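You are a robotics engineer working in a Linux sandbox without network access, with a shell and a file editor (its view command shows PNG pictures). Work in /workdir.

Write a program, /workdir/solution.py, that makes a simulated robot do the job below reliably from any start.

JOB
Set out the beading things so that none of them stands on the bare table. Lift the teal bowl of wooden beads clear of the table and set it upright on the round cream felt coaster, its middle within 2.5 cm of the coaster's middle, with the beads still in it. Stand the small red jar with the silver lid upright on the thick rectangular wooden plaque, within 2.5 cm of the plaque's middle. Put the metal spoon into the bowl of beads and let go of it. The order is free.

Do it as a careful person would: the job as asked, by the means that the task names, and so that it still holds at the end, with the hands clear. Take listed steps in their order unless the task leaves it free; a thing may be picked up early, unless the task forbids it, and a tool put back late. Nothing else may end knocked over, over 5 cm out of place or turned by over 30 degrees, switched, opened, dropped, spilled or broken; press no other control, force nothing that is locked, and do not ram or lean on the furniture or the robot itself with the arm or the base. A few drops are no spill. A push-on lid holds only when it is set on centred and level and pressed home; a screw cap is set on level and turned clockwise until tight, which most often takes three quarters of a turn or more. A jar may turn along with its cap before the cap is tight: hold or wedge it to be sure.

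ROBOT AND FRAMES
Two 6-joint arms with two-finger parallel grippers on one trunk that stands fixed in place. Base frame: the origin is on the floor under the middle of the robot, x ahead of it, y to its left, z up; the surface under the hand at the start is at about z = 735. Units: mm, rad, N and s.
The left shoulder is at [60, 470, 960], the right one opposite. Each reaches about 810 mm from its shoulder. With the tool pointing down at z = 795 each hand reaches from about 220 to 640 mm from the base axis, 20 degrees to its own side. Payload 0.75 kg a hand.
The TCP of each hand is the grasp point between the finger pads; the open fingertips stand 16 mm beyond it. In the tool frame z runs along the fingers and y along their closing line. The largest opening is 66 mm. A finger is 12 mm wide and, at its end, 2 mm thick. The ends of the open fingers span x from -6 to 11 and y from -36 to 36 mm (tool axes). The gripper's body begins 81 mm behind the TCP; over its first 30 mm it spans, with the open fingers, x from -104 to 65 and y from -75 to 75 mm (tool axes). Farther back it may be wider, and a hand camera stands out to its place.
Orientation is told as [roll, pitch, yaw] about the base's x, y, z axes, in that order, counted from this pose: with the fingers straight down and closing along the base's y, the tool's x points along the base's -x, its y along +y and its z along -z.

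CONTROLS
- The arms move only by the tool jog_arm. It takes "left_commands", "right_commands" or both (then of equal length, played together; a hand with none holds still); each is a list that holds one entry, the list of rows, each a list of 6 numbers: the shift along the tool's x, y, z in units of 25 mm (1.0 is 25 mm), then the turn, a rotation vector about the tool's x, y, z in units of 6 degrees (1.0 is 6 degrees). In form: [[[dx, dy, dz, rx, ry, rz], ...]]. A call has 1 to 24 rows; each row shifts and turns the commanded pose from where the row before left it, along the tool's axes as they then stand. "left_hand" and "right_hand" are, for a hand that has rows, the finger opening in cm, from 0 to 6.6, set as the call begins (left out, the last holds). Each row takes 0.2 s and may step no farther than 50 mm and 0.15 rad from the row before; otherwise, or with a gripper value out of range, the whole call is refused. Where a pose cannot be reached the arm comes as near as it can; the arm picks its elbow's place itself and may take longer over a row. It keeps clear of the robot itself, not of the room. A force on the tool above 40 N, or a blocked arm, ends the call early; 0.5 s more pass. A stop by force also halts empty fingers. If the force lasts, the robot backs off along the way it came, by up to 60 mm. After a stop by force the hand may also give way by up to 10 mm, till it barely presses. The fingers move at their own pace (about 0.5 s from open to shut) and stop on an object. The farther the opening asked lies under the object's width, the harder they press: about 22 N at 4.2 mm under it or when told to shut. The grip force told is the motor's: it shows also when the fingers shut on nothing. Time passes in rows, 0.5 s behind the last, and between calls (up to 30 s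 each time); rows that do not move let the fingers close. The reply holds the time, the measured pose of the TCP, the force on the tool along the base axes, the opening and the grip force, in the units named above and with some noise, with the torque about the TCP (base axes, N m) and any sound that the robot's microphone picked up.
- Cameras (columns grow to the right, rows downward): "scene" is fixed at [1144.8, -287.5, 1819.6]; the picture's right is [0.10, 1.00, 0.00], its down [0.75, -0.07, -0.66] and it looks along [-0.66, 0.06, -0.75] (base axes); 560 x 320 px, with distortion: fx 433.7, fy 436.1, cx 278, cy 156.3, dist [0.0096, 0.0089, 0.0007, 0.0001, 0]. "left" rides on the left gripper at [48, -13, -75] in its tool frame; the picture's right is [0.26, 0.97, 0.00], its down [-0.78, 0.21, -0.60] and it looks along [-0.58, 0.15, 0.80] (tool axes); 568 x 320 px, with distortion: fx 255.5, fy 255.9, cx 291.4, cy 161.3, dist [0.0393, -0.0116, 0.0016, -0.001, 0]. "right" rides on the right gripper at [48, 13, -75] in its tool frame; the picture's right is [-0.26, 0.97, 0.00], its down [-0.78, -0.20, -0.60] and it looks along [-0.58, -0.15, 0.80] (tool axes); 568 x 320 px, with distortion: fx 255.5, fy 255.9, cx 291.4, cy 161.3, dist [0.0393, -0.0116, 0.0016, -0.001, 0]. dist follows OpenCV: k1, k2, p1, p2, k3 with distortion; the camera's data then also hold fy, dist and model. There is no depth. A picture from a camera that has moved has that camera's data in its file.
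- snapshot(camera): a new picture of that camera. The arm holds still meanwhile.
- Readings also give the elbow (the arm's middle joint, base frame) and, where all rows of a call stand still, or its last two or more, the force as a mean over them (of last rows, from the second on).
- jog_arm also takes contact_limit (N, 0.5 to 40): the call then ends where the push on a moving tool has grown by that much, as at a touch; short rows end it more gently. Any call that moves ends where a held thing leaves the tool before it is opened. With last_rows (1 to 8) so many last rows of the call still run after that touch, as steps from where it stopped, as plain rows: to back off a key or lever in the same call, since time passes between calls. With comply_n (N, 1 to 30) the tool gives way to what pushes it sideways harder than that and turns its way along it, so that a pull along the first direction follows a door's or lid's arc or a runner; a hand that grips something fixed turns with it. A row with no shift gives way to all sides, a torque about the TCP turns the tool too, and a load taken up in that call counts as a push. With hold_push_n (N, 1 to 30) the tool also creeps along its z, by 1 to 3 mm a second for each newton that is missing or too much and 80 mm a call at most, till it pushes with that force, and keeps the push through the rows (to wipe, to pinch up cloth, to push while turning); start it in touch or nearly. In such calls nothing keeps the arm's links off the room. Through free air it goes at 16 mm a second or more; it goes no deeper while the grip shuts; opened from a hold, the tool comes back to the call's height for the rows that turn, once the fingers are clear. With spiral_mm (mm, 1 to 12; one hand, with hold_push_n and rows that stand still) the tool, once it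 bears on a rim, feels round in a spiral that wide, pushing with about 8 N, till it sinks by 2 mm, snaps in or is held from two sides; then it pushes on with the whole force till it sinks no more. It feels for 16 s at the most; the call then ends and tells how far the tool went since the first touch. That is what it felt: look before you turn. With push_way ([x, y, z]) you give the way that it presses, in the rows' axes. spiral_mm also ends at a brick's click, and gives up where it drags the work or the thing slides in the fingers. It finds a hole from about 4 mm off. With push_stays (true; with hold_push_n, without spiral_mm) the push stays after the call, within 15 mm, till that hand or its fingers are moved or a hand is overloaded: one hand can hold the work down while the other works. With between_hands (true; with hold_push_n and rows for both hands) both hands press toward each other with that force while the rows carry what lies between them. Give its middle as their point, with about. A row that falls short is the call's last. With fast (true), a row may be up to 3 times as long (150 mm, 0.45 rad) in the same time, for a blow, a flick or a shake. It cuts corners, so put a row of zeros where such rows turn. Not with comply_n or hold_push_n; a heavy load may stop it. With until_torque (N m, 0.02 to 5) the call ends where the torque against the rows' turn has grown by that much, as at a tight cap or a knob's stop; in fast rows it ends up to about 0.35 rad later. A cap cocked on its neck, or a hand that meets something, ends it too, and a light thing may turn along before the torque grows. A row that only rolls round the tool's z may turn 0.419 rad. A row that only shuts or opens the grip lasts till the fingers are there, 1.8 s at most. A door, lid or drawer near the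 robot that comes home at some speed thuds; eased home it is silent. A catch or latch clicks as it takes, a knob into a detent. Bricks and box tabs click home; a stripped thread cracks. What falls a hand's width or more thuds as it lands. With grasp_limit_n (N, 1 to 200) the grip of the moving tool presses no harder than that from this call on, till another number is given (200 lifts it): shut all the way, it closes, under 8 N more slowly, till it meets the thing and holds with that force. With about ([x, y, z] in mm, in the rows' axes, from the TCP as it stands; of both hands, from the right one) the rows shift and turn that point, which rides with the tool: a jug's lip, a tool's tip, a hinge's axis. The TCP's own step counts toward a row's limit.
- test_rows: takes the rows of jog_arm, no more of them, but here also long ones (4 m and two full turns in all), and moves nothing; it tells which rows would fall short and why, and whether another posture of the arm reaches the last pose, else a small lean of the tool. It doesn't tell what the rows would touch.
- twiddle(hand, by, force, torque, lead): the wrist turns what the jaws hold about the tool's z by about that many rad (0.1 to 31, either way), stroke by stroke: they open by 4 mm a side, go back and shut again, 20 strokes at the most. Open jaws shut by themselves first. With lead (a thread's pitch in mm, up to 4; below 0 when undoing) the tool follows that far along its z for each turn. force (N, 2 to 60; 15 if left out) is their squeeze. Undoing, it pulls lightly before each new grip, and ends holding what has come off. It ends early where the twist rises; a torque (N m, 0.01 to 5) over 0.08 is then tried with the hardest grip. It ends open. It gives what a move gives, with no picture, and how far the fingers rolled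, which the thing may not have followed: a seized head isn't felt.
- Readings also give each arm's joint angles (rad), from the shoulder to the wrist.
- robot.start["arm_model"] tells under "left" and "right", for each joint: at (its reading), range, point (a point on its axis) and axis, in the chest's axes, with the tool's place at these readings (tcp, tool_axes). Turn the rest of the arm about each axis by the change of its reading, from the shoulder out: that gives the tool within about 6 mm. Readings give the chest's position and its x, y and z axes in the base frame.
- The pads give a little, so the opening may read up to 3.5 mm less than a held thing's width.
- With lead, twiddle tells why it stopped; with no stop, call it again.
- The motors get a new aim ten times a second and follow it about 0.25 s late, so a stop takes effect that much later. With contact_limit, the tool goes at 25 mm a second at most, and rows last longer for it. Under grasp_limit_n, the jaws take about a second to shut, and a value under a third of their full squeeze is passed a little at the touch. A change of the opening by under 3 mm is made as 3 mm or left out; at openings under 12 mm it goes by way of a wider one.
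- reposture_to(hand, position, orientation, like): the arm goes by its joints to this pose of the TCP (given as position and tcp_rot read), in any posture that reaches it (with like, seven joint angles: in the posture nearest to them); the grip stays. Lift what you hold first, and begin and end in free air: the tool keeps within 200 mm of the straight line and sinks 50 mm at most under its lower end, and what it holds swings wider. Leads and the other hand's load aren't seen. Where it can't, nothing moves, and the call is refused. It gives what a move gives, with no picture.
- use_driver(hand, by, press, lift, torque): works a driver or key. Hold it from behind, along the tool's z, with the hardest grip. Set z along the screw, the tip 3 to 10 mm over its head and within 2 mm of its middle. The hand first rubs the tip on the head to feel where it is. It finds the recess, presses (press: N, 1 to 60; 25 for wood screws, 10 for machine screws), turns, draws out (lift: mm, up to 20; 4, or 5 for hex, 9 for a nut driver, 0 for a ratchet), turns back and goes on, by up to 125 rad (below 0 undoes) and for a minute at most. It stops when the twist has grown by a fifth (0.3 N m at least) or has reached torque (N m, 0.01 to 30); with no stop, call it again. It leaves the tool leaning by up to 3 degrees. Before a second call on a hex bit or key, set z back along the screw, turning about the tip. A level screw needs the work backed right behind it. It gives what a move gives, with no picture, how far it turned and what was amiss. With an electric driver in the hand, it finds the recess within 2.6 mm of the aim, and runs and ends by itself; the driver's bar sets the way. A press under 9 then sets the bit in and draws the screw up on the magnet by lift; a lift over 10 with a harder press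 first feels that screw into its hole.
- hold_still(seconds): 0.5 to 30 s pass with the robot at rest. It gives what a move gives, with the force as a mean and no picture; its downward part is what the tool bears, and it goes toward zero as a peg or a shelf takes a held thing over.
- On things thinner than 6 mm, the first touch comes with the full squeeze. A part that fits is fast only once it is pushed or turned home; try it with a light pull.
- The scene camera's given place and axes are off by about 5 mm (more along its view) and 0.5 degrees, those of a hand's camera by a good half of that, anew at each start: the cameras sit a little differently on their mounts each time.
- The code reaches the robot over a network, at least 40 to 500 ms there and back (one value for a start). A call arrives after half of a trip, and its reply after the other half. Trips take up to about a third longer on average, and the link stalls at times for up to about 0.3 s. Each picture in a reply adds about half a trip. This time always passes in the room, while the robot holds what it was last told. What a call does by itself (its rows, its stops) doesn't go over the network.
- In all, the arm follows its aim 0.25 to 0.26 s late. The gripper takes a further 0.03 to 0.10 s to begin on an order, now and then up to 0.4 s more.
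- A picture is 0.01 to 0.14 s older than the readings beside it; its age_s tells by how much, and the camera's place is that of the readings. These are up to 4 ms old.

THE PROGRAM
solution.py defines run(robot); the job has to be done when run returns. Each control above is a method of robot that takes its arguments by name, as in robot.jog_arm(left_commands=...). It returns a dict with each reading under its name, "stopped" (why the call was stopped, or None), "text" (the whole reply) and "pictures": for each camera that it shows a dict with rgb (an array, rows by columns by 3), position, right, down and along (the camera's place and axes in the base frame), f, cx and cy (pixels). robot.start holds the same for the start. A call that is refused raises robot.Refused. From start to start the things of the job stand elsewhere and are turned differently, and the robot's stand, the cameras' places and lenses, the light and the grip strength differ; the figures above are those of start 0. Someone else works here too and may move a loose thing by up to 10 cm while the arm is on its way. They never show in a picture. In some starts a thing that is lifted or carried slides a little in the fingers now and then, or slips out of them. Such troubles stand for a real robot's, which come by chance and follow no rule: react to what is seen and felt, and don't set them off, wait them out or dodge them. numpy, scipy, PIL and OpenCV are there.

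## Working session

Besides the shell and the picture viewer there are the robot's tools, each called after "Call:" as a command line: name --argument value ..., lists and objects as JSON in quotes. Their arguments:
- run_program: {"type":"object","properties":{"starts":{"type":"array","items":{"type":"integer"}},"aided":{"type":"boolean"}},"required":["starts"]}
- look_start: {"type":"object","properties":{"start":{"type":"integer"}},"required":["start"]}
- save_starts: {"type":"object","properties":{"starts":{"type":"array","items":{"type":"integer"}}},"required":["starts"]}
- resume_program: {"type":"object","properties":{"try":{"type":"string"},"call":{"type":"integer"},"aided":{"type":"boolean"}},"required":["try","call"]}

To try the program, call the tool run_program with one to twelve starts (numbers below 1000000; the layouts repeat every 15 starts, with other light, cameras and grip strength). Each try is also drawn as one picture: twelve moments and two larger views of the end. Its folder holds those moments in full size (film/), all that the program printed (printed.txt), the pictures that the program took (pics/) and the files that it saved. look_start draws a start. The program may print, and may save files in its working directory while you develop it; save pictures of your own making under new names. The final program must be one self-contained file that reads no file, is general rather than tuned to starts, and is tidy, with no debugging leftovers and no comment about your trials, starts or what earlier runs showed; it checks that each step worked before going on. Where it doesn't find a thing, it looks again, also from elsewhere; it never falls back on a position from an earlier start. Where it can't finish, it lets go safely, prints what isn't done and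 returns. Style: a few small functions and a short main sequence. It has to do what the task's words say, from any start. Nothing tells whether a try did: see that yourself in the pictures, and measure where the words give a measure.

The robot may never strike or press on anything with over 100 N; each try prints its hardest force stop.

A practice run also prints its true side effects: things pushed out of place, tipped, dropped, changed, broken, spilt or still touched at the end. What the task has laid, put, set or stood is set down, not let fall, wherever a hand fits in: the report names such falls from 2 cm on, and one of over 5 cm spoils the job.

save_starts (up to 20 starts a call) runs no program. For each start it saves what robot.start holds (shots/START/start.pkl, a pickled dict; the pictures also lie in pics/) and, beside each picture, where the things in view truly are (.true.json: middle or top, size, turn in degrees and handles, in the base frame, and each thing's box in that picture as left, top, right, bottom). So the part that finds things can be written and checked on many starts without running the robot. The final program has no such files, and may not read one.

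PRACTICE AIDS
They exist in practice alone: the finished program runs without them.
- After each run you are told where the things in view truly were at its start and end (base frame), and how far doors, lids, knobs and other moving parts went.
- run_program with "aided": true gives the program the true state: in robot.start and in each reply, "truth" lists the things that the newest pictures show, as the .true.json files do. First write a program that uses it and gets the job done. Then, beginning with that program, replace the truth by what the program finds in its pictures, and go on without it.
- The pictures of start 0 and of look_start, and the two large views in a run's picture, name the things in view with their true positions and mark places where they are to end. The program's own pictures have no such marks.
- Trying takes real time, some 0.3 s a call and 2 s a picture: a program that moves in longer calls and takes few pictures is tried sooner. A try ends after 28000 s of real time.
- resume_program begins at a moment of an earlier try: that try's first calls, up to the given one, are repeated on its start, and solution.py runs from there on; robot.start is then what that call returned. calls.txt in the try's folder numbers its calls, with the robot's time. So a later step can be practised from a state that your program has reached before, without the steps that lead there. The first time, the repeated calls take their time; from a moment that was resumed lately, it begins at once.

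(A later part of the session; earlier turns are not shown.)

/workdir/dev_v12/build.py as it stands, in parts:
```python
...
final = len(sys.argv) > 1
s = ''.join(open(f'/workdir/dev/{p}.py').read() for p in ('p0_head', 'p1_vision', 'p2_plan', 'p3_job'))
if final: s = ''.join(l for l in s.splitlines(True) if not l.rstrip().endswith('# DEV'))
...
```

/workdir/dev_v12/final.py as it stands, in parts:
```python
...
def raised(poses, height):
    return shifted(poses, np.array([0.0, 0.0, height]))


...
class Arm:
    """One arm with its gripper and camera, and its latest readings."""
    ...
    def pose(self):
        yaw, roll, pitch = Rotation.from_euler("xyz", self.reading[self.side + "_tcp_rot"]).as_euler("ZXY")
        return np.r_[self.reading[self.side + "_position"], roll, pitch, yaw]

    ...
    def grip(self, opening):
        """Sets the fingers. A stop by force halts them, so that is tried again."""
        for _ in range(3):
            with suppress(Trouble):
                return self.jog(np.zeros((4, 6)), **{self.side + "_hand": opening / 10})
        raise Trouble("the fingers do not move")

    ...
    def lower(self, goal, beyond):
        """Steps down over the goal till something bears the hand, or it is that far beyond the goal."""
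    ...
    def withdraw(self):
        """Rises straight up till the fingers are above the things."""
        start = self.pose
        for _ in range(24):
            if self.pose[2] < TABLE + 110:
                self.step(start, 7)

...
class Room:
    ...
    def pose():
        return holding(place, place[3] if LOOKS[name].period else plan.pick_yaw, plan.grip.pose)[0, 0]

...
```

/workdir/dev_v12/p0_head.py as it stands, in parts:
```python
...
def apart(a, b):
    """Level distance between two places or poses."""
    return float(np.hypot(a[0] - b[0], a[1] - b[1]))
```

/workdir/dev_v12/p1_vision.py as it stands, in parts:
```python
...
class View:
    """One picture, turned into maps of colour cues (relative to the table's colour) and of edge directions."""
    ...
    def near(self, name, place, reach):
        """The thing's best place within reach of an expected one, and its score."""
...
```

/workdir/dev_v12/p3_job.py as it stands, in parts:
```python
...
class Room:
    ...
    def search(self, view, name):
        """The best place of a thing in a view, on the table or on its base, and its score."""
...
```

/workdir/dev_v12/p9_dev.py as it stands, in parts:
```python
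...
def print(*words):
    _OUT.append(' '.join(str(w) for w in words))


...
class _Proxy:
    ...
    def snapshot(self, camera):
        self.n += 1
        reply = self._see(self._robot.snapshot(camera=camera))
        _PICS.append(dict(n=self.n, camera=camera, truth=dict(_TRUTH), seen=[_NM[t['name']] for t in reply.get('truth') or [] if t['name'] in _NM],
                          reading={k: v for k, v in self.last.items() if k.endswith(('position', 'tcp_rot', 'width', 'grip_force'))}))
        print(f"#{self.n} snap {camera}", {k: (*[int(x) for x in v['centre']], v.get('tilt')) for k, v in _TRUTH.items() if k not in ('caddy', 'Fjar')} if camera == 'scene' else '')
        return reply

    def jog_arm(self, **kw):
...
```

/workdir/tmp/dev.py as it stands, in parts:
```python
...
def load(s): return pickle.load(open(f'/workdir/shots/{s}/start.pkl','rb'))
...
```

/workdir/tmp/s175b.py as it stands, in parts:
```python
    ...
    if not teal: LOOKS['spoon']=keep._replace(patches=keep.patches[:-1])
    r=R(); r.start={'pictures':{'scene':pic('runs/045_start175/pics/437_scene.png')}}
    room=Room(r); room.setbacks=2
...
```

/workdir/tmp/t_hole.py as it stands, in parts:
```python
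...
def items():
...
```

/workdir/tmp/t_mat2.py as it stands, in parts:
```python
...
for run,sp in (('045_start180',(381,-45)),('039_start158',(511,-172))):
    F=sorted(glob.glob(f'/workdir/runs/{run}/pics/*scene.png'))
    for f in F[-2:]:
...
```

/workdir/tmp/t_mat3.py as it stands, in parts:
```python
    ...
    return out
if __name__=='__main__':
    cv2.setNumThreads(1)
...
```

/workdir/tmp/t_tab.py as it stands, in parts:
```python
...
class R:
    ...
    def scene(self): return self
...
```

```bash
cd /workdir && awk '{d=$2-p; p=$2; if(($1>=84&&$1<=127)||($1>=134&&$1<=182)) printf "%s:%.1f ",$1,d}' runs/046_start185/calls.txt; echo; cat > solution.py <<'EOF'
import numpy as np
def run(robot):
    r = robot.start
    print({k: v for k, v in r.items() if k.startswith("right") or k in ("stopped", "clock")})
    print([t for t in r.get("truth") or [] if "bowl" in t["name"]])
    robot.snapshot(camera="right"); r = robot.snapshot(camera="scene")
    print([t for t in r.get("truth") or [] if "bowl" in t["name"]])
    for _ in range(5):
        r = robot.hold_still(seconds=0.5); print(r["right_grip_width"], r["right_grip_force"], r["right_position"])
EOF
```

```text
84:0.2 85:2.0 86:1.5 87:0.9 88:0.9 89:0.9 90:0.9 91:0.9 92:0.9 93:0.9 94:0.8 95:0.9 96:0.9 97:0.9 98:0.9 99:0.9 100:0.9 101:0.9 102:0.9 103:0.9 104:0.8 105:0.9 106:0.9 107:0.9 108:1.0 109:0.9 110:1.8 111:1.7 112:0.9 113:0.9 114:0.9 115:0.9 116:0.8 117:0.9 118:0.9 119:0.9 120:0.9 121:0.9 122:0.9 123:0.9 124:0.9 125:3.8 126:1.7 127:0.2 134:0.2 135:2.0 136:1.5 137:1.2 138:0.9 139:0.8 140:0.9 141:0.9 142:0.9 143:0.9 144:0.9 145:1.0 146:0.9 147:0.9 148:0.8 149:0.9 150:0.9 151:0.9 152:1.0 153:0.8 154:0.9 155:0.9 156:0.9 157:0.9 158:0.9 159:0.9 160:0.8 161:0.9 162:0.9 163:0.9 164:0.9 165:2.1 166:1.7 167:0.8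 168:0.9 169:1.0 170:0.9 171:0.9 172:0.9 173:0.9 174:0.9 175:0.9 176:0.8 177:0.9 178:0.9 179:1.0 180:3.9 181:1.6 182:0.2 
```

Call:
resume_program --try "046_start185" --call 110 --aided true

```text
start 185: the program ran to its end; ended at 145 s after 7 calls; force stops 0; side effects: pearl bowl is still touched; picture: runs/047_start185/film.png
truly, at the start (base frame, mm): wood bead bowl middle [285.0, -38.0, 763.0], turned 135.0 degrees; wool coaster middle [395.0, -351.0, 741.0], turned 103.0 degrees; bead jar middle [278.0, -415.0, 768.0], turned 141.0 degrees; wooden plaque middle [537.0, -281.0, 743.0], turned 17.0 degrees; bead spoon middle [527.0, 30.0, 742.0], turned -85.0 degrees; black caddy cup middle [537.0, 197.0, 827.0], turned -90.0 degrees; felt pen middle [535.0, 282.0, 860.0], turned -90.0 degrees; black caddy cup middle [643.0, 168.0, 827.0], turned -90.0 degrees; felt pen middle [587.0, 273.0, 860.0], turned -90.0 degrees; turning tool caddy basket middle [604.0, 236.0, 804.0], turned to -0.0 degrees (shut 0.0, open 360.0); felt pen middle [641.0, 253.0, 860.0], turned -90.0 degrees; felt pen middle [544.0, 334.0, 860.0], turned -90.0 degrees; black caddy cup middle [565.0, 303.0, 827.0], turned -90.0 degrees; felt pen middle [596.0, 324.0, 860.0], turned -90.0 degrees; felt pen middle [693.0, 244.0, 860.0], turned -90.0 degrees; felt pen middle [651.0, 305.0, 860.0], turned -90.0 degrees
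truly, at the end (base frame, mm): wood bead bowl middle [284.0, -38.0, 763.0], turned 137.0 degrees; wool coaster middle [395.0, -351.0, 741.0], turned 103.0 degrees; bead jar middle [528.0, -280.0, 784.0], turned 61.0 degrees; wooden plaque middle [537.0, -281.0, 743.0], turned 17.0 degrees; bead spoon middle [527.0, 30.0, 742.0], turned -85.0 degrees; felt pen middle [544.0, 334.0, 860.0], turned -90.0 degrees; felt pen middle [535.0, 282.0, 860.0], turned -90.0 degrees; black caddy cup middle [537.0, 197.0, 827.0], turned -90.0 degrees; felt pen middle [596.0, 324.0, 860.0], turned -90.0 degrees; black caddy cup middle [565.0, 303.0, 827.0], turned -90.0 degrees; felt pen middle [587.0, 273.0, 860.0], turned -90.0 degrees; black caddy cup middle [643.0, 168.0, 827.0], turned -90.0 degrees; felt pen middle [651.0, 305.0, 860.0], turned -90.0 degrees; turning tool caddy basket middle [604.0, 236.0, 804.0], turned to -0.0 degrees (shut 0.0, open 360.0); felt pen middle [641.0, 253.0, 860.0], turned -90.0 degrees; paint bottle middle [750.0, -55.0, 784.0], turned -140.0 degrees
truly, parts that move: turning tool caddy basket turns from 0 (shut) to 360 (open) degrees: -0 at the start, -0 to -0 on the way, -0 at the end
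{'stopped': None, 'clock': 138.3, 'right_position': [332.1, -79.4, 778.5], 'right_tcp_rot': [0.279, 0.002, 0.777], 'right_wrist_force': [-1.5, -2.7, 5.1], 'right_mean force': [-0.92, -2.71, 5.44], 'right_moment': [0.09, 0.28, 0.01], 'right_grip_width': 9.2, 'right_grip_force': 28.0, 'right_joint angles': [0.846, 0.675, 0.0, 1.566, 0.356, 0.915, -0.152], 'right_elbow': [215.1, -295.2, 1157.1], "right joints allow a turn about the tool's z of": [3.142, -2.793]}
[{'name': 'wood bead bowl', 'centre': [284.0, -38.0, 763.0], 'size': [140.0, 136.0, 56.0], 'yaw': 136.0, 'tilt': 0, 'foot_top_z': [735.0, 791.0]}]
[{'name': 'wood bead bowl', 'centre': [284.0, -38.0, 763.0], 'size': [140.0, 136.0, 56.0], 'yaw': 136.0, 'tilt': 0, 'foot_top_z': [735.0, 792.0]}]
9.2 28.5 [332.2, -79.2, 778.6]
9.2 27.9 [332.2, -79.2, 778.6]
9.2 28.0 [332.2, -79.1, 778.6]
9.2 28.3 [332.2, -79.0, 778.6]
9.0 28.1 [332.3, -79.0, 778.7]
```

```bash
cd /workdir && python - <<'EOF'
import glob,re
out=[]
for f in sorted(glob.glob('runs/0[2-4]*/log.txt')):
    if int(f.split('/')[1][:3])<28: continue
    cur=[]
    for l in list(open(f))+['']:
        m=re.search(r' w ([\d.]+) ([\d.]+) HELD bowl .* tilt (\S+)',l)
        if m: cur.append((float(m[1]),float(m[2]),m[3]))
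        elif cur and not l.startswith(('#','search')):
            out.append((f.split('/')[1],cur[0][0],cur[0][1],cur[min(2,len(cur)-1)][0],cur[min(2,len(cur)-1)][2],len(cur))); cur=[]
out=[o for o in out if o[1]<20]
print(len(out)); print(sorted(o[1] for o in out)); print(sorted(out,key=lambda o:-o[1])[:10])
EOF
cat > solution.py <<'EOF'
import numpy as np
from scipy.spatial.transform import Rotation
def run(robot):
    r = robot.start
    def show(r):
        print(r["right_grip_width"], r["right_grip_force"], r["right_position"], r["right_wrist_force"], r["stopped"], [(t['centre'],t['tilt'],t['foot_top_z']) for t in r.get("truth") or [] if "bowl" in t["name"]])
    def go(shift, n):
        nonlocal r
        A = Rotation.from_euler("xyz", r["right_tcp_rot"]).as_matrix() * [-1, 1, -1]
        r = robot.jog_arm(right_commands=[[[*(A.T @ np.array(shift) / n / 25), 0, 0, 0]] * n]); show(r)
    go([0, 0, 54], 5); go([0, 0, 12], 2); robot.snapshot(camera="right"); show(robot.snapshot(camera="scene"))
    go([30, -150, 0], 8); go([30, -120, 0], 8); show(robot.snapshot(camera="scene"))
EOF
```

```text
79
[0.0, 0.0, 0.0, 0.0, 0.0, 3.4, 3.4, 3.4, 3.4, 3.5, 3.5, 3.5, 3.5, 3.5, 3.6, 3.6, 3.6, 3.6, 3.6, 3.6, 3.6, 3.6, 3.6, 3.6, 3.6, 3.6, 3.6, 3.6, 3.6, 3.6, 3.6, 3.6, 3.7, 3.7, 3.7, 3.7, 3.7, 3.7, 3.8, 3.8, 3.8, 3.8, 3.8, 4.2, 4.3, 4.4, 4.4, 4.4, 4.5, 4.6, 4.6, 4.6, 4.8, 4.8, 4.9, 4.9, 4.9, 5.0, 5.0, 5.1, 5.2, 5.3, 5.3, 5.4, 5.4, 5.5, 5.8, 6.2, 6.2, 6.4, 6.5, 7.6, 8.0, 8.2, 8.5, 8.6, 8.7, 10.6, 10.8]
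[('038_start155', 10.8, 22.0, 10.8, '0', 1), ('038_start125', 10.6, 21.9, 10.6, '0', 1), ('029_start110', 8.7, 33.2, 6.5, '13', 27), ('032_start125', 8.6, 22.2, 6.8, '11', 27), ('031_start125', 8.5, 21.9, 6.7, '9', 26), ('038_start155', 8.2, 22.1, 8.2, '1', 1), ('028_start5', 8.0, 32.6, 6.4, '11', 26), ('038_start125', 7.6, 22.4, 7.6, '0', 1), ('032_start118', 6.5, 22.0, 5.8, '8', 30), ('029_start113', 6.4, 32.7, 6.2, '12', 27)]
```

Call:
resume_program --try "046_start185" --call 110 --aided true

```text
start 185: the program crashed; ended at 142 s after 4 calls; force stops 0; side effects: pearl bowl is still touched; picture: runs/048_start185/film.png
truly, at the start (base frame, mm): wood bead bowl middle [285.0, -38.0, 763.0], turned 135.0 degrees; wool coaster middle [395.0, -351.0, 741.0], turned 103.0 degrees; bead jar middle [278.0, -415.0, 768.0], turned 141.0 degrees; wooden plaque middle [537.0, -281.0, 743.0], turned 17.0 degrees; bead spoon middle [527.0, 30.0, 742.0], turned -85.0 degrees; black caddy cup middle [537.0, 197.0, 827.0], turned -90.0 degrees; felt pen middle [535.0, 282.0, 860.0], turned -90.0 degrees; black caddy cup middle [643.0, 168.0, 827.0], turned -90.0 degrees; felt pen middle [587.0, 273.0, 860.0], turned -90.0 degrees; turning tool caddy basket middle [604.0, 236.0, 804.0], turned to -0.0 degrees (shut 0.0, open 360.0); felt pen middle [641.0, 253.0, 860.0], turned -90.0 degrees; felt pen middle [544.0, 334.0, 860.0], turned -90.0 degrees; black caddy cup middle [565.0, 303.0, 827.0], turned -90.0 degrees; felt pen middle [596.0, 324.0, 860.0], turned -90.0 degrees; felt pen middle [693.0, 244.0, 860.0], turned -90.0 degrees; felt pen middle [651.0, 305.0, 860.0], turned -90.0 degrees
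truly, at the end (base frame, mm): wood bead bowl middle [279.0, -47.0, 793.0], turned 137.0 degrees; wool coaster middle [395.0, -351.0, 741.0], turned 103.0 degrees; bead jar middle [528.0, -280.0, 784.0], turned 61.0 degrees; wooden plaque middle [537.0, -281.0, 743.0], turned 17.0 degrees; bead spoon middle [527.0, 30.0, 742.0], turned -85.0 degrees; felt pen middle [544.0, 334.0, 860.0], turned -90.0 degrees; felt pen middle [535.0, 282.0, 860.0], turned -90.0 degrees; black caddy cup middle [537.0, 197.0, 827.0], turned -90.0 degrees; felt pen middle [596.0, 324.0, 860.0], turned -90.0 degrees; black caddy cup middle [565.0, 303.0, 827.0], turned -90.0 degrees; felt pen middle [587.0, 273.0, 860.0], turned -90.0 degrees; felt pen middle [651.0, 305.0, 860.0], turned -90.0 degrees; black caddy cup middle [643.0, 168.0, 827.0], turned -90.0 degrees; felt pen middle [641.0, 253.0, 860.0], turned -90.0 degrees; turning tool caddy basket middle [604.0, 236.0, 804.0], turned to -0.0 degrees (shut 0.0, open 360.0); paint bottle middle [750.0, -55.0, 784.0], turned -140.0 degrees
truly, parts that move: turning tool caddy basket turns from 0 (shut) to 360 (open) degrees: -0 at the start, -0 to -0 on the way, -0 at the end
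7.0 28.2 [325.8, -86.7, 807.6] [-1.6, -0.3, -11.9] None [([278.0, -47.0, 780.0], 11, [738.0, 822.0])]
7.0 28.2 [325.5, -87.1, 819.7] [-0.4, -0.5, -11.7] None [([278.0, -47.0, 792.0], 11, [750.0, 834.0])]
Traceback (most recent call last):
  File "solution.py", line 11, in run
    go([0, 0, 54], 5); go([0, 0, 12], 2); robot.snapshot(camera="right"); show(robot.snapshot(camera="scene"))
                                                                          ~~~~^^^^^^^^^^^^^^^^^^^^^^^^^^^^^^^^
  File "solution.py", line 6, in show
    print(r["right_grip_width"], r["right_grip_force"], r["right_position"], r["right_wrist_force"], r["stopped"], [(t['centre'],t['tilt'],t['foot_top_z']) for t in r.get("truth") or [] if "bowl" in t["name"]])
          ~^^^^^^^^^^^^^^^^^^^^
KeyError: 'right_grip_width'
```

```bash
cd /workdir && cp dev_v12/final.py solution.py && ls runs/047_start185/pics runs/048_start185/pics | grep png | tail -8; for r in 038_start125 038_start155; do grep -n -B6 -A3 "HELD bowl" runs/$r/log.txt | cut -c1-210 | grep -v "^--" | awk 'NR<=26'; echo ....; done; python - <<'EOF'
import glob,cv2,numpy as np
F=[sorted(glob.glob(f'/workdir/runs/{r}_start185/pics/*right.png'))[-1] for r in ('047','048')]; print(F)
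cv2.imwrite('/workdir/tmp/m.png',np.hstack([cv2.resize(cv2.imread(f),None,fx=1.25,fy=1.25) for f in F]))
EOF
```

```text
134_right.png
135_scene.png
136_right.png
137_scene.png
136-  #106 r t143.6 n1 [329.4, -77.2, 785.8] [16  0 45] F [-1.2, -0.9, 6.0] w 49.9 0.1  
137-  #107 r t144.6 n1 [329.5, -77.6, 782.7] [16  0 45] F [-0.3, -0.6, 3.9] w 49.9 0.1  
138-  #108 r t145.6 n1 [329.6, -77.9, 779.9] [16  0 45] F [-0.9, -1.1, 5.4] w 49.9 0.0  
139-  #109 r t146.5 n1 [329.8, -78.1, 777.3] [16  0 45] F [-0.3, -0.6, 3.8] w 49.9 0.0  
140-lower [16.4 13.8 11.1  7.8  4.7  1.9 -0.7] [4.8 6.  3.9 5.4 3.8] 4.8 23 
141-grasp bowl [329.96 -78.31 778.     0.28   0.     0.79] [-0.16  0.21 -0.7  -0.    0.    0.  ] 
142:  #110 r t148.5 n4 [330.5, -77.8, 777.2] [16  0 44] F [-4.6, -5.9, 6.3] w 10.6 21.9 HELD bowl [ 5. 55. 31.] tilt 0 
143-wayout bowl [0. 0. 0.] 
144-  #111 r t150.3 n4 [330.3, -78.2, 776.5] [16  0 45] F [-3.4, -4.1, 2.9] w 49.7 0.0  
145-Trying again: the bowl is not in the fingers
197-  #154 r t205.2 n1 [339.6, -68.1, 785.9] [16  0 60] F [-3.2, -3.6, 4.7] w 49.7 0.1  
198-  #155 r t206.2 n1 [340.6, -67.4, 784.4] [16  0 60] F [0.5, -0.6, 4.2] w 49.7 0.0  
199-  #156 r t207.2 n1 [340.4, -67.6, 781.0] [16  0 60] F [-2.1, -2.7, 3.8] w 49.7 0.0  
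200-  #157 r t208.1 n1 [340.9, -67.5, 778.4] [16  0 60] F [-0.3, 0.3, 4.5] w 49.7 0.0  
201-lower [18.1 16.1 10.7  7.9  6.4  3.   0.4] [3.6 4.7 4.2 3.8 4.5] 4.2 22 
202-grasp bowl [340.75 -67.94 778.     0.28   0.     1.05] [ 0.15  0.44  0.4   0.   -0.   -0.  ] 
203:  #158 r t210.1 n4 [340.7, -65.3, 779.0] [16  0 59] F [-3.3, -2.4, 5.8] w 7.6 22.4 HELD bowl [ 7. 54. 32.] tilt 0 
204-wayout bowl [0. 0. 0.] 
205:  #159 r t211.9 n5 [335.1, -74.7, 805.5] [17  3 60] F [-1.1, -1.8, -11.0] w 5.8 22.3 HELD bowl [ 5. 49. 45.] tilt 11 
206:  #160 r t213.3 n3 [341.9, -66.5, 832.8] [16  0 59] F [0.6, 0.3, -11.6] w 5.8 22.3 HELD bowl [ 4. 50. 44.] tilt 12 
207:  #161 r t217.3 n16 [424.6, -228.5, 840.7] [17 -1 45] F [15.9, 8.5, -7.4] w 5.8 21.6 HELD bowl [ 8. 50. 43.] tilt 11 
208:  #162 r t221.1 n15 [430.8, -391.6, 842.3] [18 -1 30] F [16.5, 0.8, -7.5] w 5.8 22.0 HELD bowl [12. 50. 42.] tilt 9 
209:  #163 r t222.0 n1 [430.8, -402.0, 842.5] [16  0 30] F [16.1, 1.5, -7.0] w 5.8 21.8 HELD bowl [11. 50. 41.] tilt 11 
210-#164 snap scene {'bowl': (392, -357, 817, 11), 'coaster': (395, -351, 741, 0), 'jar': (530, -287, 784, 0), 'plaque': (537, -281, 743, 0), 'spoon': (527, 30, 742, 0)}
211-search coaster None 0.0 
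212:  #165 r t223.5 n1 [431.0, -403.3, 842.2] [16  0 30] F [9.2, 0.0, -4.1] w 5.8 22.1 HELD bowl [11. 50. 41.] tilt 11 
....
131-  #101 r t122.2 n1 [339.7, -60.5, 784.6] [16  0 60] F [-1.7, -2.6, 5.5] w 50.0 0.1  
132-  #102 r t123.0 n1 [340.2, -59.6, 782.5] [16  0 60] F [3.7, 2.9, 4.1] w 50.0 0.0  
133-  #103 r t123.9 n1 [340.1, -59.9, 779.8] [16  0 60] F [2.8, 3.4, 4.7] w 50.0 0.1  
134-  #104 r t124.7 n1 [338.3, -60.5, 775.9] [16  0 60] F [-2.1, -3.5, 4.0] w 50.0 0.2  
135-lower [14.2 11.3  9.   6.6  4.5  1.8 -2.1] [4.3 5.5 4.1 4.7 4. ] 4.1 21 
136-grasp bowl [339.04 -61.22 778.     0.28   0.     1.05] [-0.74  0.72 -2.1   0.   -0.    0.  ] 
137:  #105 r t126.5 n4 [338.3, -60.0, 775.8] [17  0 60] F [2.3, 1.3, 5.5] w 10.8 22.0 HELD bowl [ 8. 53. 29.] tilt 0 
138-wayout bowl [0. 0. 0.] 
139-  #106 r t128.2 n4 [338.6, -61.2, 774.0] [16  0 60] F [-4.4, -5.2, 3.0] w 49.8 0.0  
140-Trying again: the bowl is not in the fingers
190-  #147 r t174.6 n1 [334.8, -60.0, 789.9] [16  0 60] F [3.0, 2.1, 4.2] w 49.8 0.0  
191-  #148 r t175.4 n1 [334.7, -59.8, 788.4] [16  0 60] F [3.3, 2.5, 5.5] w 49.8 0.1  
192-  #149 r t176.2 n1 [332.6, -61.3, 781.7] [16  0 60] F [-8.0, -9.4, 3.2] w 49.8 0.1  
193-  #150 r t177.1 n1 [332.6, -61.4, 778.0] [16  0 60] F [-10.8, -12.4, 5.2] w 49.8 0.0  
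194-lower [21.1 15.7 12.6 11.9 10.4  3.7  0. ] [2.7 4.2 5.5 3.2 5.2] 5.1 20 
195-grasp bowl [334.23 -60.87 778.     0.28   0.     1.05] [-1.63 -0.53  0.    0.    0.01  0.  ] 
196:  #151 r t178.9 n4 [332.9, -59.9, 778.7] [16  0 60] F [-5.3, -6.2, 4.9] w 8.2 22.1 HELD bowl [ 7. 53. 32.] tilt 1 
197-wayout bowl [0. 0. 0.] 
198:  #152 r t180.6 n5 [329.0, -67.2, 807.2] [16  3 61] F [-0.3, 1.5, -10.7] w 6.2 21.9 HELD bowl [ 6. 50. 42.] tilt 11 
199:  #153 r t181.8 n3 [332.2, -61.7, 831.4] [16  1 60] F [0.7, 0.6, -11.0] w 6.2 22.2 HELD bowl [ 6. 50. 43.] tilt 11 
200:  #154 r t185.7 n16 [420.5, -223.4, 840.6] [17  0 45] F [16.5, 9.3, -8.3] w 6.2 21.9 HELD bowl [10. 50. 41.] tilt 10 
201:  #155 r t189.5 n16 [427.5, -389.4, 844.2] [18 -1 30] F [16.8, 1.5, -7.8] w 6.2 21.9 HELD bowl [14. 50. 41.] tilt 8 
202:  #156 r t190.3 n1 [429.2, -397.8, 842.1] [17 -1 30] F [10.4, 0.7, -6.6] w 6.2 22.0 HELD bowl [13. 49. 39.] tilt 10 
203-#157 snap scene {'bowl': (389, -354, 818, 10), 'coaster': (395, -351, 741, 0), 'jar': (526, -285, 784, 0), 'plaque': (537, -281, 743, 0), 'spoon': (527, 30, 742, 0)}
204-search coaster [ 502.75 -348.89  735.     -0.04] 0.19  err [107.7   2.1] z 0.0 tyaw 103.0
205:  #158 r t191.5 n1 [430.9, -400.2, 841.6] [16 -1 30] F [8.4, 0.4, -4.3] w 6.2 22.4 HELD bowl [13. 49. 39.] tilt 11 
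....
['/workdir/runs/047_start185/pics/134_right.png', '/workdir/runs/048_start185/pics/136_right.png']
```

View /workdir/tmp/m.png

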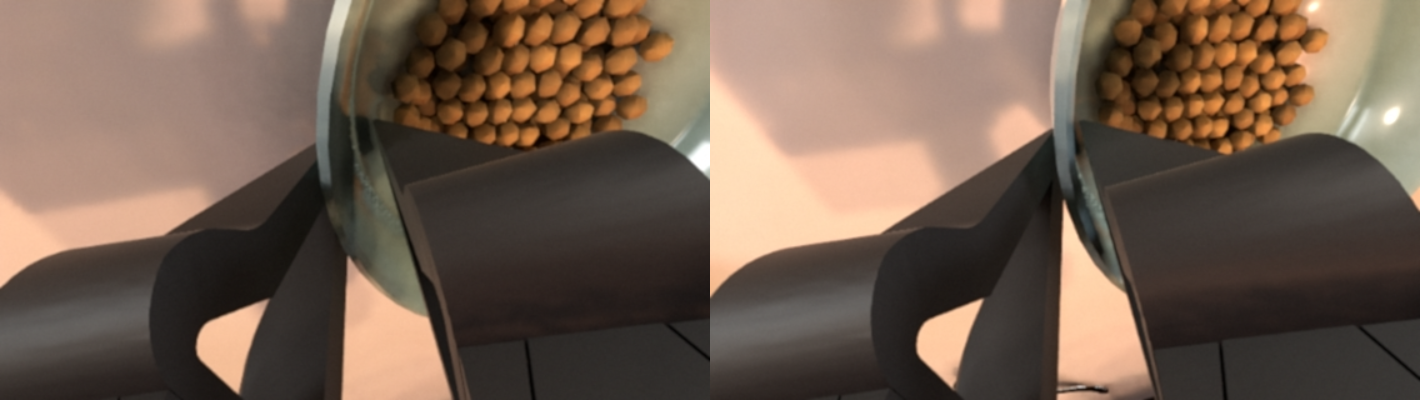

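```bash
cd /workdir/tmp && cat > t_off.py <<'EOF'
import sys,glob,json,cv2,re
from multiprocessing import Pool
exec(''.join(open(f'/workdir/dev/{p}.py').read() for p in ('p0_head','p1_vision','p2_plan','p3_job')))
def pic(f):
    c={k:(np.array(v) if isinstance(v,list) else v) for k,v in json.load(open(f[:-4]+'.json')).items()}
    c['rgb']=np.ascontiguousarray(cv2.imread(f)[:,:,::-1]); return c
T={'044_start170':((394,-350),(376,-356)),'046_start181':((325,-173),(334,-190)),'046_start187':((371,-91),(365,-106)),'046_start185':((395,-350),(382,-353)),
   '046_start188':((312,-117),(309,-129)),'045_start175':((267,-241),(268,-253)),'045_start178':((294,-43),(284,-39)),'044_start173':((312,-117),(314,-127)),
   '046_start182':((321,-212),(325,-220)),'044_start166':((325,-172),(331,-176)),'044_start167':((321,-213),(314,-215)),'044_start172':((371,-93),(375,-87))}
def one(run):
    c,b=T[run]; out=[f'{run} true {np.subtract(b,c)} {apart(b,c):.1f}']; C=None
    for f in sorted(glob.glob(f'/workdir/runs/{run}/pics/*scene.png')):
        v=View(pic(f)); pc,sc=v.near('coaster',np.r_[c,735,0.],24); pb,sb=v.near('bowl',np.r_[b,747,0.],24)
        if sc>.65 and C is None: C=pc; out.append(f'   {f[-13:-10]} coaster err {(pc[:2]-c).round(1)} s{sc:.2f}')
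        if sb>.7 and C is not None and apart(pb,b)<30: out.append(f'   {f[-13:-10]} bowl-coaster {(pb-C)[:2].round(1)} {apart(pb,C):.1f} s{sb:.2f}')
    return '\n'.join(out)
if __name__=='__main__':
    cv2.setNumThreads(1); print('\n'.join(Pool(2).map(one,T)))
EOF
python t_off.py
```

```text
044_start170 true [-18  -6] 19.0
   000 coaster err [-4.1  0.4] s0.87
   141 bowl-coaster [-38.3  -5.8] 38.7 s0.71
   187 bowl-coaster [-8.9 -5.7] 10.6 s1.10
   230 bowl-coaster [-8.9 -5.7] 10.5 s1.06
   266 bowl-coaster [-8.9 -5.7] 10.6 s1.11
   305 bowl-coaster [-7.3 -6.1] 9.5 s0.87
   332 bowl-coaster [-16.6  -6.3] 17.8 s0.93
046_start181 true [  9 -17] 19.2
   000 coaster err [-1.  -1.9] s0.95
   191 bowl-coaster [ 9.6 -4.5] 10.6 s1.02
   233 bowl-coaster [ 9.  -5.8] 10.7 s1.02
   263 bowl-coaster [ 10.4 -14.5] 17.9 s0.83
046_start187 true [ -6 -15] 16.2
   000 coaster err [18.1  6. ] s0.95
   189 bowl-coaster [ -8.1 -10.1] 12.9 s1.02
   227 bowl-coaster [ -7.4 -10.1] 12.5 s1.02
   267 bowl-coaster [ -8.2 -10.2] 13.1 s1.02
   313 bowl-coaster [-7.7 -9.3] 12.1 s0.85
   344 bowl-coaster [-7.3 -9. ] 11.6 s0.87
046_start185 true [-13  -3] 13.3
   000 coaster err [-0.5 -3.2] s0.84
   397 bowl-coaster [-4.7 -2. ] 5.1 s1.10
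   438 bowl-coaster [-4.7 -2.1] 5.2 s1.09
   475 bowl-coaster [-4.6 -2. ] 5.1 s1.10
   516 bowl-coaster [-2.7 -3.7] 4.6 s0.94
   542 bowl-coaster [-12.6  -1.6] 12.7 s1.05
046_start188 true [ -3 -12] 12.4
   000 coaster err [ -2.  -10.6] s1.00
   192 bowl-coaster [-3.7 -8.8] 9.6 s1.10
   287 bowl-coaster [ -3.5 -10. ] 10.6 s0.98
045_start175 true [  1 -12] 12.0
   000 coaster err [ -5.1 -12.9] s0.80
   216 bowl-coaster [ 1.2 -8.6] 8.7 s0.86
   255 bowl-coaster [ 0.8 -8.6] 8.7 s0.87
   304 bowl-coaster [ 1.1 -8.6] 8.7 s0.86
   356 bowl-coaster [ 1.1 -8.8] 8.8 s0.86
   406 bowl-coaster [ 0.8 -8.2] 8.3 s0.87
   437 bowl-coaster [ 1.3 -8.6] 8.7 s0.74
   438 bowl-coaster [ 1.3 -8.7] 8.8 s0.74
   439 bowl-coaster [ 1.3 -8.6] 8.7 s0.74
   440 bowl-coaster [ 1.3 -8.8] 8.9 s0.74
   441 bowl-coaster [ 1.3 -8.7] 8.8 s0.74
   442 bowl-coaster [ 1.3 -8.7] 8.8 s0.74
   443 bowl-coaster [ 1.3 -8.7] 8.8 s0.74
   444 bowl-coaster [ 1.3 -8.7] 8.8 s0.74
   445 bowl-coaster [ 1.3 -8.7] 8.8 s0.74
   446 bowl-coaster [ 1.3 -8.7] 8.8 s0.74
   447 bowl-coaster [ 1.3 -8.7] 8.8 s0.74
   448 bowl-coaster [ 1.3 -8.8] 8.9 s0.74
   449 bowl-coaster [ 1.2 -8.7] 8.8 s0.74
   450 bowl-coaster [ 1.3 -8.7] 8.8 s0.74
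   451 bowl-coaster [ 1.3 -8.7] 8.8 s0.74
   452 bowl-coaster [ 1.3 -8.7] 8.8 s0.74
   453 bowl-coaster [ 1.3 -8.6] 8.7 s0.74
   454 bowl-coaster [ 1.3 -8.7] 8.8 s0.74
   455 bowl-coaster [ 1.3 -8.7] 8.8 s0.74
045_start178 true [-10   4] 10.8
   000 coaster err [-19.9  10.4] s0.85
   193 bowl-coaster [-5.6  1.4] 5.8 s1.07
   241 bowl-coaster [-5.7  1.6] 5.9 s0.97
   275 bowl-coaster [-7.2  0.6] 7.2 s0.90
044_start173 true [  2 -10] 10.2
   000 coaster err [18.8 -5.4] s0.94
   247 bowl-coaster [ 0.2 -6.8] 6.8 s1.11
   309 bowl-coaster [ 0.1 -6.4] 6.4 s0.82
   342 bowl-coaster [ 0.2 -7.6] 7.6 s0.98
046_start182 true [ 4 -8] 8.9
   000 coaster err [ 3.  -5.4] s0.93
   189 bowl-coaster [ 3.7 -7.6] 8.5 s1.07
   233 bowl-coaster [ 4.1 -6.2] 7.4 s1.02
   262 bowl-coaster [ 3.9 -7.5] 8.5 s0.95
044_start166 true [ 6 -4] 7.2
   000 coaster err [ 7.5 -1. ] s0.96
   194 bowl-coaster [ 6.4 -2.1] 6.7 s1.01
   242 bowl-coaster [ 6.8 -2.6] 7.3 s1.03
   268 bowl-coaster [ 7.2 -2.3] 7.5 s0.85
044_start167 true [-7 -2] 7.3
   000 coaster err [-2.   6.8] s0.95
   185 bowl-coaster [ 3.1 -4.8] 5.7 s1.10
   228 bowl-coaster [ 2.7 -4.5] 5.3 s1.04
   259 bowl-coaster [-5.9 -4.1] 7.2 s0.91
044_start172 true [4 6] 7.2
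   000 coaster err [0.7 0.3] s0.98
   147 bowl-coaster [-24.2  -4.6] 24.6 s0.82
   195 bowl-coaster [1.6 8.8] 9.0 s1.11
   234 bowl-coaster [1.9 8.3] 8.5 s1.11
   275 bowl-coaster [1.5 8.9] 9.0 s1.11
   318 bowl-coaster [ 4.6 10.3] 11.3 s0.83
   349 bowl-coaster [1.4 8.9] 9.0 s0.97
```

```bash
cd /workdir && awk '{d=$2-p; p=$2; if($1>=196) printf "%s:%.1f ",$1,d}' runs/046_start181/calls.txt; echo; cp dev_v12/final.py solution.py && cat >> solution.py <<'EOF'


def run(robot):
    arm = Arm(robot, "right")
    jog = arm.jog
    def logged(rows, **o):
        jog(rows, **o); r = arm.reading
        print(np.round(arm.pose[:3], 1), np.degrees(arm.pose[3:]).round(), r["right_wrist_force"], arm.width,
              [(t["name"][-5:], t["centre"], t["tilt"]) for t in r.get("truth") or [] if t["name"] in ("wood bead bowl", "bead spoon")])
    arm.jog = logged
    robot.snapshot(camera="scene")
    goal = raised(arm.pose, -38)
    arm.lower(goal, 3)
    robot.snapshot(camera="right"); robot.snapshot(camera="scene")
    arm.grip(32)
    robot.snapshot(camera="right"); robot.snapshot(camera="scene")
    arm.withdraw()
EOF
```

```text
196:1.7 197:1.4 198:5.6 199:1.1 200:0.9 201:0.3 202:1.4 203:0.9 204:1.0 205:0.9 206:0.9 207:0.9 208:1.0 209:0.9 210:0.9 211:0.9 212:1.1 213:0.9 214:0.9 215:0.9 216:0.9 217:2.6 218:0.9 219:0.9 220:0.9 221:1.0 222:0.9 223:0.9 224:0.9 225:0.9 226:1.0 227:4.1 228:2.6 229:0.2 230:6.2 231:0.1 232:4.5 
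```

Call:
resume_program --try "046_start181" --call 200 --aided true

```text
start 181: the program ran to its end; ended at 290 s after 30 calls; force stops 0; side effects: none; picture: runs/049_start181/film.png
truly, at the start (base frame, mm): wood bead bowl middle [326.0, 11.0, 763.0], turned -151.0 degrees; wool coaster middle [325.0, -173.0, 741.0], turned 108.0 degrees; bead jar middle [328.0, -291.0, 768.0], turned 145.0 degrees; wooden plaque middle [523.0, -280.0, 743.0], turned 125.0 degrees; bead spoon middle [568.0, -46.0, 742.0], turned 5.0 degrees; black caddy cup middle [537.0, 197.0, 827.0], turned -90.0 degrees; felt pen middle [535.0, 282.0, 860.0], turned -90.0 degrees; felt pen middle [587.0, 272.0, 860.0], turned -91.0 degrees; black caddy cup middle [643.0, 168.0, 827.0], turned -90.0 degrees; felt pen middle [544.0, 334.0, 860.0], turned -91.0 degrees; turning tool caddy basket middle [604.0, 235.0, 804.0], turned to -0.0 degrees (shut 0.0, open 360.0); felt pen middle [641.0, 253.0, 860.0], turned -90.0 degrees; black caddy cup middle [566.0, 303.0, 827.0], turned -90.0 degrees; felt pen middle [596.0, 324.0, 860.0], turned -90.0 degrees; felt pen middle [693.0, 244.0, 860.0], turned -91.0 degrees; felt pen middle [651.0, 305.0, 860.0], turned -91.0 degrees
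truly, at the end (base frame, mm): wood bead bowl middle [335.0, -191.0, 775.0], turned -73.0 degrees; wool coaster middle [325.0, -173.0, 741.0], turned 108.0 degrees; bead jar middle [519.0, -290.0, 784.0], turned 129.0 degrees; wooden plaque middle [523.0, -280.0, 743.0], turned 125.0 degrees; bead spoon middle [327.0, -224.0, 793.0], turned 73.0 degrees; felt pen middle [544.0, 334.0, 860.0], turned -91.0 degrees; felt pen middle [535.0, 282.0, 860.0], turned -90.0 degrees; felt pen middle [596.0, 324.0, 860.0], turned -90.0 degrees; black caddy cup middle [566.0, 303.0, 827.0], turned -90.0 degrees; felt pen middle [587.0, 272.0, 860.0], turned -91.0 degrees; felt pen middle [651.0, 305.0, 860.0], turned -91.0 degrees; black caddy cup middle [537.0, 197.0, 827.0], turned -90.0 degrees; felt pen middle [641.0, 253.0, 860.0], turned -90.0 degrees; turning tool caddy basket middle [604.0, 235.0, 804.0], turned to -0.0 degrees (shut 0.0, open 360.0)
truly, parts that move: turning tool caddy basket turns from 0 (shut) to 360 (open) degrees: -0 at the start, -0 to -0 on the way, -0 at the end
, [327.0, -215.0, 808.0], 21)]
[ 322.  -238.4  824.3] [ 8. -5. 72.] [1.0, 0.9, 6.6] 6.5 [(' bowl', [334.0, -180.0, 775.0], 0), ('spoon', [327.0, -214.0, 805.0], 21)]
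[ 322.5 -238.7  820.8] [ 8. -5. 72.] [2.3, 3.0, 6.6] 6.5 [(' bowl', [334.0, -180.0, 775.0], 0), ('spoon', [327.0, -214.0, 802.0], 21)]
[ 322.4 -238.9  818.5] [ 8. -5. 72.] [0.8, 0.8, 7.7] 6.5 [(' bowl', [334.0, -180.0, 774.0], 0), ('spoon', [327.0, -215.0, 799.0], 21)]
[ 323.6 -238.8  816.5] [ 7. -5. 72.] [2.8, 1.9, 5.8] 6.5 [(' bowl', [334.0, -181.0, 774.0], 0), ('spoon', [329.0, -214.0, 798.0], 21)]
[ 323.1 -238.9  813.6] [ 7. -5. 72.] [1.7, 1.7, 8.6] 6.5 [(' bowl', [333.0, -181.0, 774.0], 1), ('spoon', [328.0, -215.0, 795.0], 21)]
[ 322.8 -238.9  810.9] [ 7. -5. 72.] [-0.1, 0.3, 8.7] 6.5 [(' bowl', [333.0, -182.0, 775.0], 4), ('spoon', [328.0, -215.0, 792.0], 21)]
[ 322.  -239.7  807.4] [ 8. -5. 72.] [-6.2, -4.2, 7.9] 6.5 [(' bowl', [332.0, -184.0, 777.0], 8), ('spoon', [327.0, -216.0, 788.0], 21)]
[ 321.9 -239.9  805.3] [ 8. -5. 72.] [-2.7, -4.1, 9.8] 6.5 [(' bowl', [332.0, -185.0, 778.0], 10), ('spoon', [327.0, -216.0, 787.0], 20)]
[ 322.7 -238.9  804.3] [ 7. -5. 72.] [2.4, 1.8, 1.9] 32.4 [(' bowl', [331.0, -187.0, 779.0], 9), ('spoon', [327.0, -224.0, 792.0], 20)]
[ 320.3 -240.1  804.2] [ 8. -4. 72.] [-0.2, 0.9, -1.8] 32.4 [(' bowl', [333.0, -187.0, 779.0], 9), ('spoon', [327.0, -224.0, 792.0], 20)]
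[ 317.6 -241.5  804.5] [ 9. -4. 72.] [0.9, 1.8, -8.3] 32.4 [(' bowl', [335.0, -189.0, 780.0], 9), ('spoon', [326.0, -225.0, 792.0], 19)]
[ 318.1 -241.1  810.3] [ 8. -4. 72.] [0.3, 0.6, -10.7] 32.4 [(' bowl', [335.0, -191.0, 775.0], 0), ('spoon', [327.0, -224.0, 792.0], 26)]
[ 319.3 -240.7  816.4] [ 8. -4. 72.] [-1.7, -0.5, -9.6] 32.4 [(' bowl', [335.0, -191.0, 775.0], 0), ('spoon', [327.0, -224.0, 793.0], 26)]
[ 321.2 -240.   823.2] [ 8. -4. 72.] [0.3, 1.7, -9.3] 32.4 [(' bowl', [335.0, -191.0, 775.0], 0), ('spoon', [327.0, -224.0, 793.0], 26)]
[ 321.1 -240.3  830.2] [ 8. -4. 72.] [-0.5, -0.1, -10.4] 32.4 [(' bowl', [335.0, -191.0, 775.0], 0), ('spoon', [327.0, -224.0, 793.0], 26)]
[ 322.  -239.8  836.6] [ 7. -5. 72.] [-1.4, 0.6, -10.5] 32.4 [(' bowl', [335.0, -191.0, 775.0], 0), ('spoon', [327.0, -224.0, 793.0], 26)]
[ 321.6 -239.3  842.9] [ 8. -5. 72.] [-0.6, -0.3, -9.7] 32.4 [(' bowl', [335.0, -191.0, 775.0], 0), ('spoon', [327.0, -224.0, 793.0], 26)]
[ 322.2 -239.1  850.7] [ 8. -5. 72.] [-1.2, -0.1, -10.4] 32.4 [(' bowl', [335.0, -191.0, 775.0], 0), ('spoon', [327.0, -224.0, 793.0], 26)]
```

```bash
cd /workdir && cp dev_v12/final.py solution.py && head -12 runs/049_start181/printed.txt && python - <<'EOF'
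import glob,cv2,numpy as np
F=sorted(glob.glob('/workdir/runs/049_start181/pics/*.png'))[-4:]; print(F)
ims=[]
for f in F:
    im=cv2.imread(f)
    ims.append(cv2.resize(im[100:220,170:380],(700,400),interpolation=cv2.INTER_CUBIC) if 'scene' in f else cv2.resize(im,(700,400)))
cv2.imwrite('/workdir/tmp/m.png',np.vstack([np.hstack(ims[:2]),np.hstack(ims[2:])]))
EOF
```

```text
[ 322.4 -239.   845.4] [ 7. -5. 72.] [2.0, 2.5, 5.9] 6.5 [(' bowl', [334.0, -180.0, 775.0], 0), ('spoon', [326.0, -214.0, 827.0], 21)]
[ 322.4 -238.9  842. ] [ 7. -5. 72.] [2.9, 1.3, 6.0] 6.5 [(' bowl', [334.0, -180.0, 775.0], 0), ('spoon', [327.0, -214.0, 823.0], 21)]
[ 322.2 -239.3  839.7] [ 8. -5. 72.] [1.9, 1.4, 5.7] 6.5 [(' bowl', [334.0, -180.0, 775.0], 0), ('spoon', [327.0, -214.0, 821.0], 21)]
[ 322.9 -239.4  835.6] [ 7. -5. 72.] [2.7, 1.3, 6.6] 6.5 [(' bowl', [334.0, -180.0, 775.0], 0), ('spoon', [327.0, -215.0, 817.0], 21)]
[ 322.9 -239.5  833.1] [ 7. -5. 72.] [2.2, 1.6, 6.2] 6.5 [(' bowl', [334.0, -180.0, 775.0], 0), ('spoon', [327.0, -215.0, 814.0], 21)]
[ 322.3 -239.3  830.3] [ 7. -5. 72.] [3.1, 0.7, 6.0] 6.5 [(' bowl', [334.0, -180.0, 775.0], 0), ('spoon', [327.0, -215.0, 811.0], 21)]
[ 322.5 -239.4  827.1] [ 7. -5. 72.] [2.9, 0.7, 6.2] 6.5 [(' bowl', [334.0, -180.0, 775.0], 0), ('spoon', [327.0, -215.0, 808.0], 21)]
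[ 322.  -238.4  824.3] [ 8. -5. 72.] [1.0, 0.9, 6.6] 6.5 [(' bowl', [334.0, -180.0, 775.0], 0), ('spoon', [327.0, -214.0, 805.0], 21)]
[ 322.5 -238.7  820.8] [ 8. -5. 72.] [2.3, 3.0, 6.6] 6.5 [(' bowl', [334.0, -180.0, 775.0], 0), ('spoon', [327.0, -214.0, 802.0], 21)]
[ 322.4 -238.9  818.5] [ 8. -5. 72.] [0.8, 0.8, 7.7] 6.5 [(' bowl', [334.0, -180.0, 774.0], 0), ('spoon', [327.0, -215.0, 799.0], 21)]
[ 323.6 -238.8  816.5] [ 7. -5. 72.] [2.8, 1.9, 5.8] 6.5 [(' bowl', [334.0, -181.0, 774.0], 0), ('spoon', [329.0, -214.0, 798.0], 21)]
[ 323.1 -238.9  813.6] [ 7. -5. 72.] [1.7, 1.7, 8.6] 6.5 [(' bowl', [333.0, -181.0, 774.0], 1), ('spoon', [328.0, -215.0, 795.0], 21)]
['/workdir/runs/049_start181/pics/252_right.png', '/workdir/runs/049_start181/pics/253_scene.png', '/workdir/runs/049_start181/pics/255_right.png', '/workdir/runs/049_start181/pics/256_scene.png']
```

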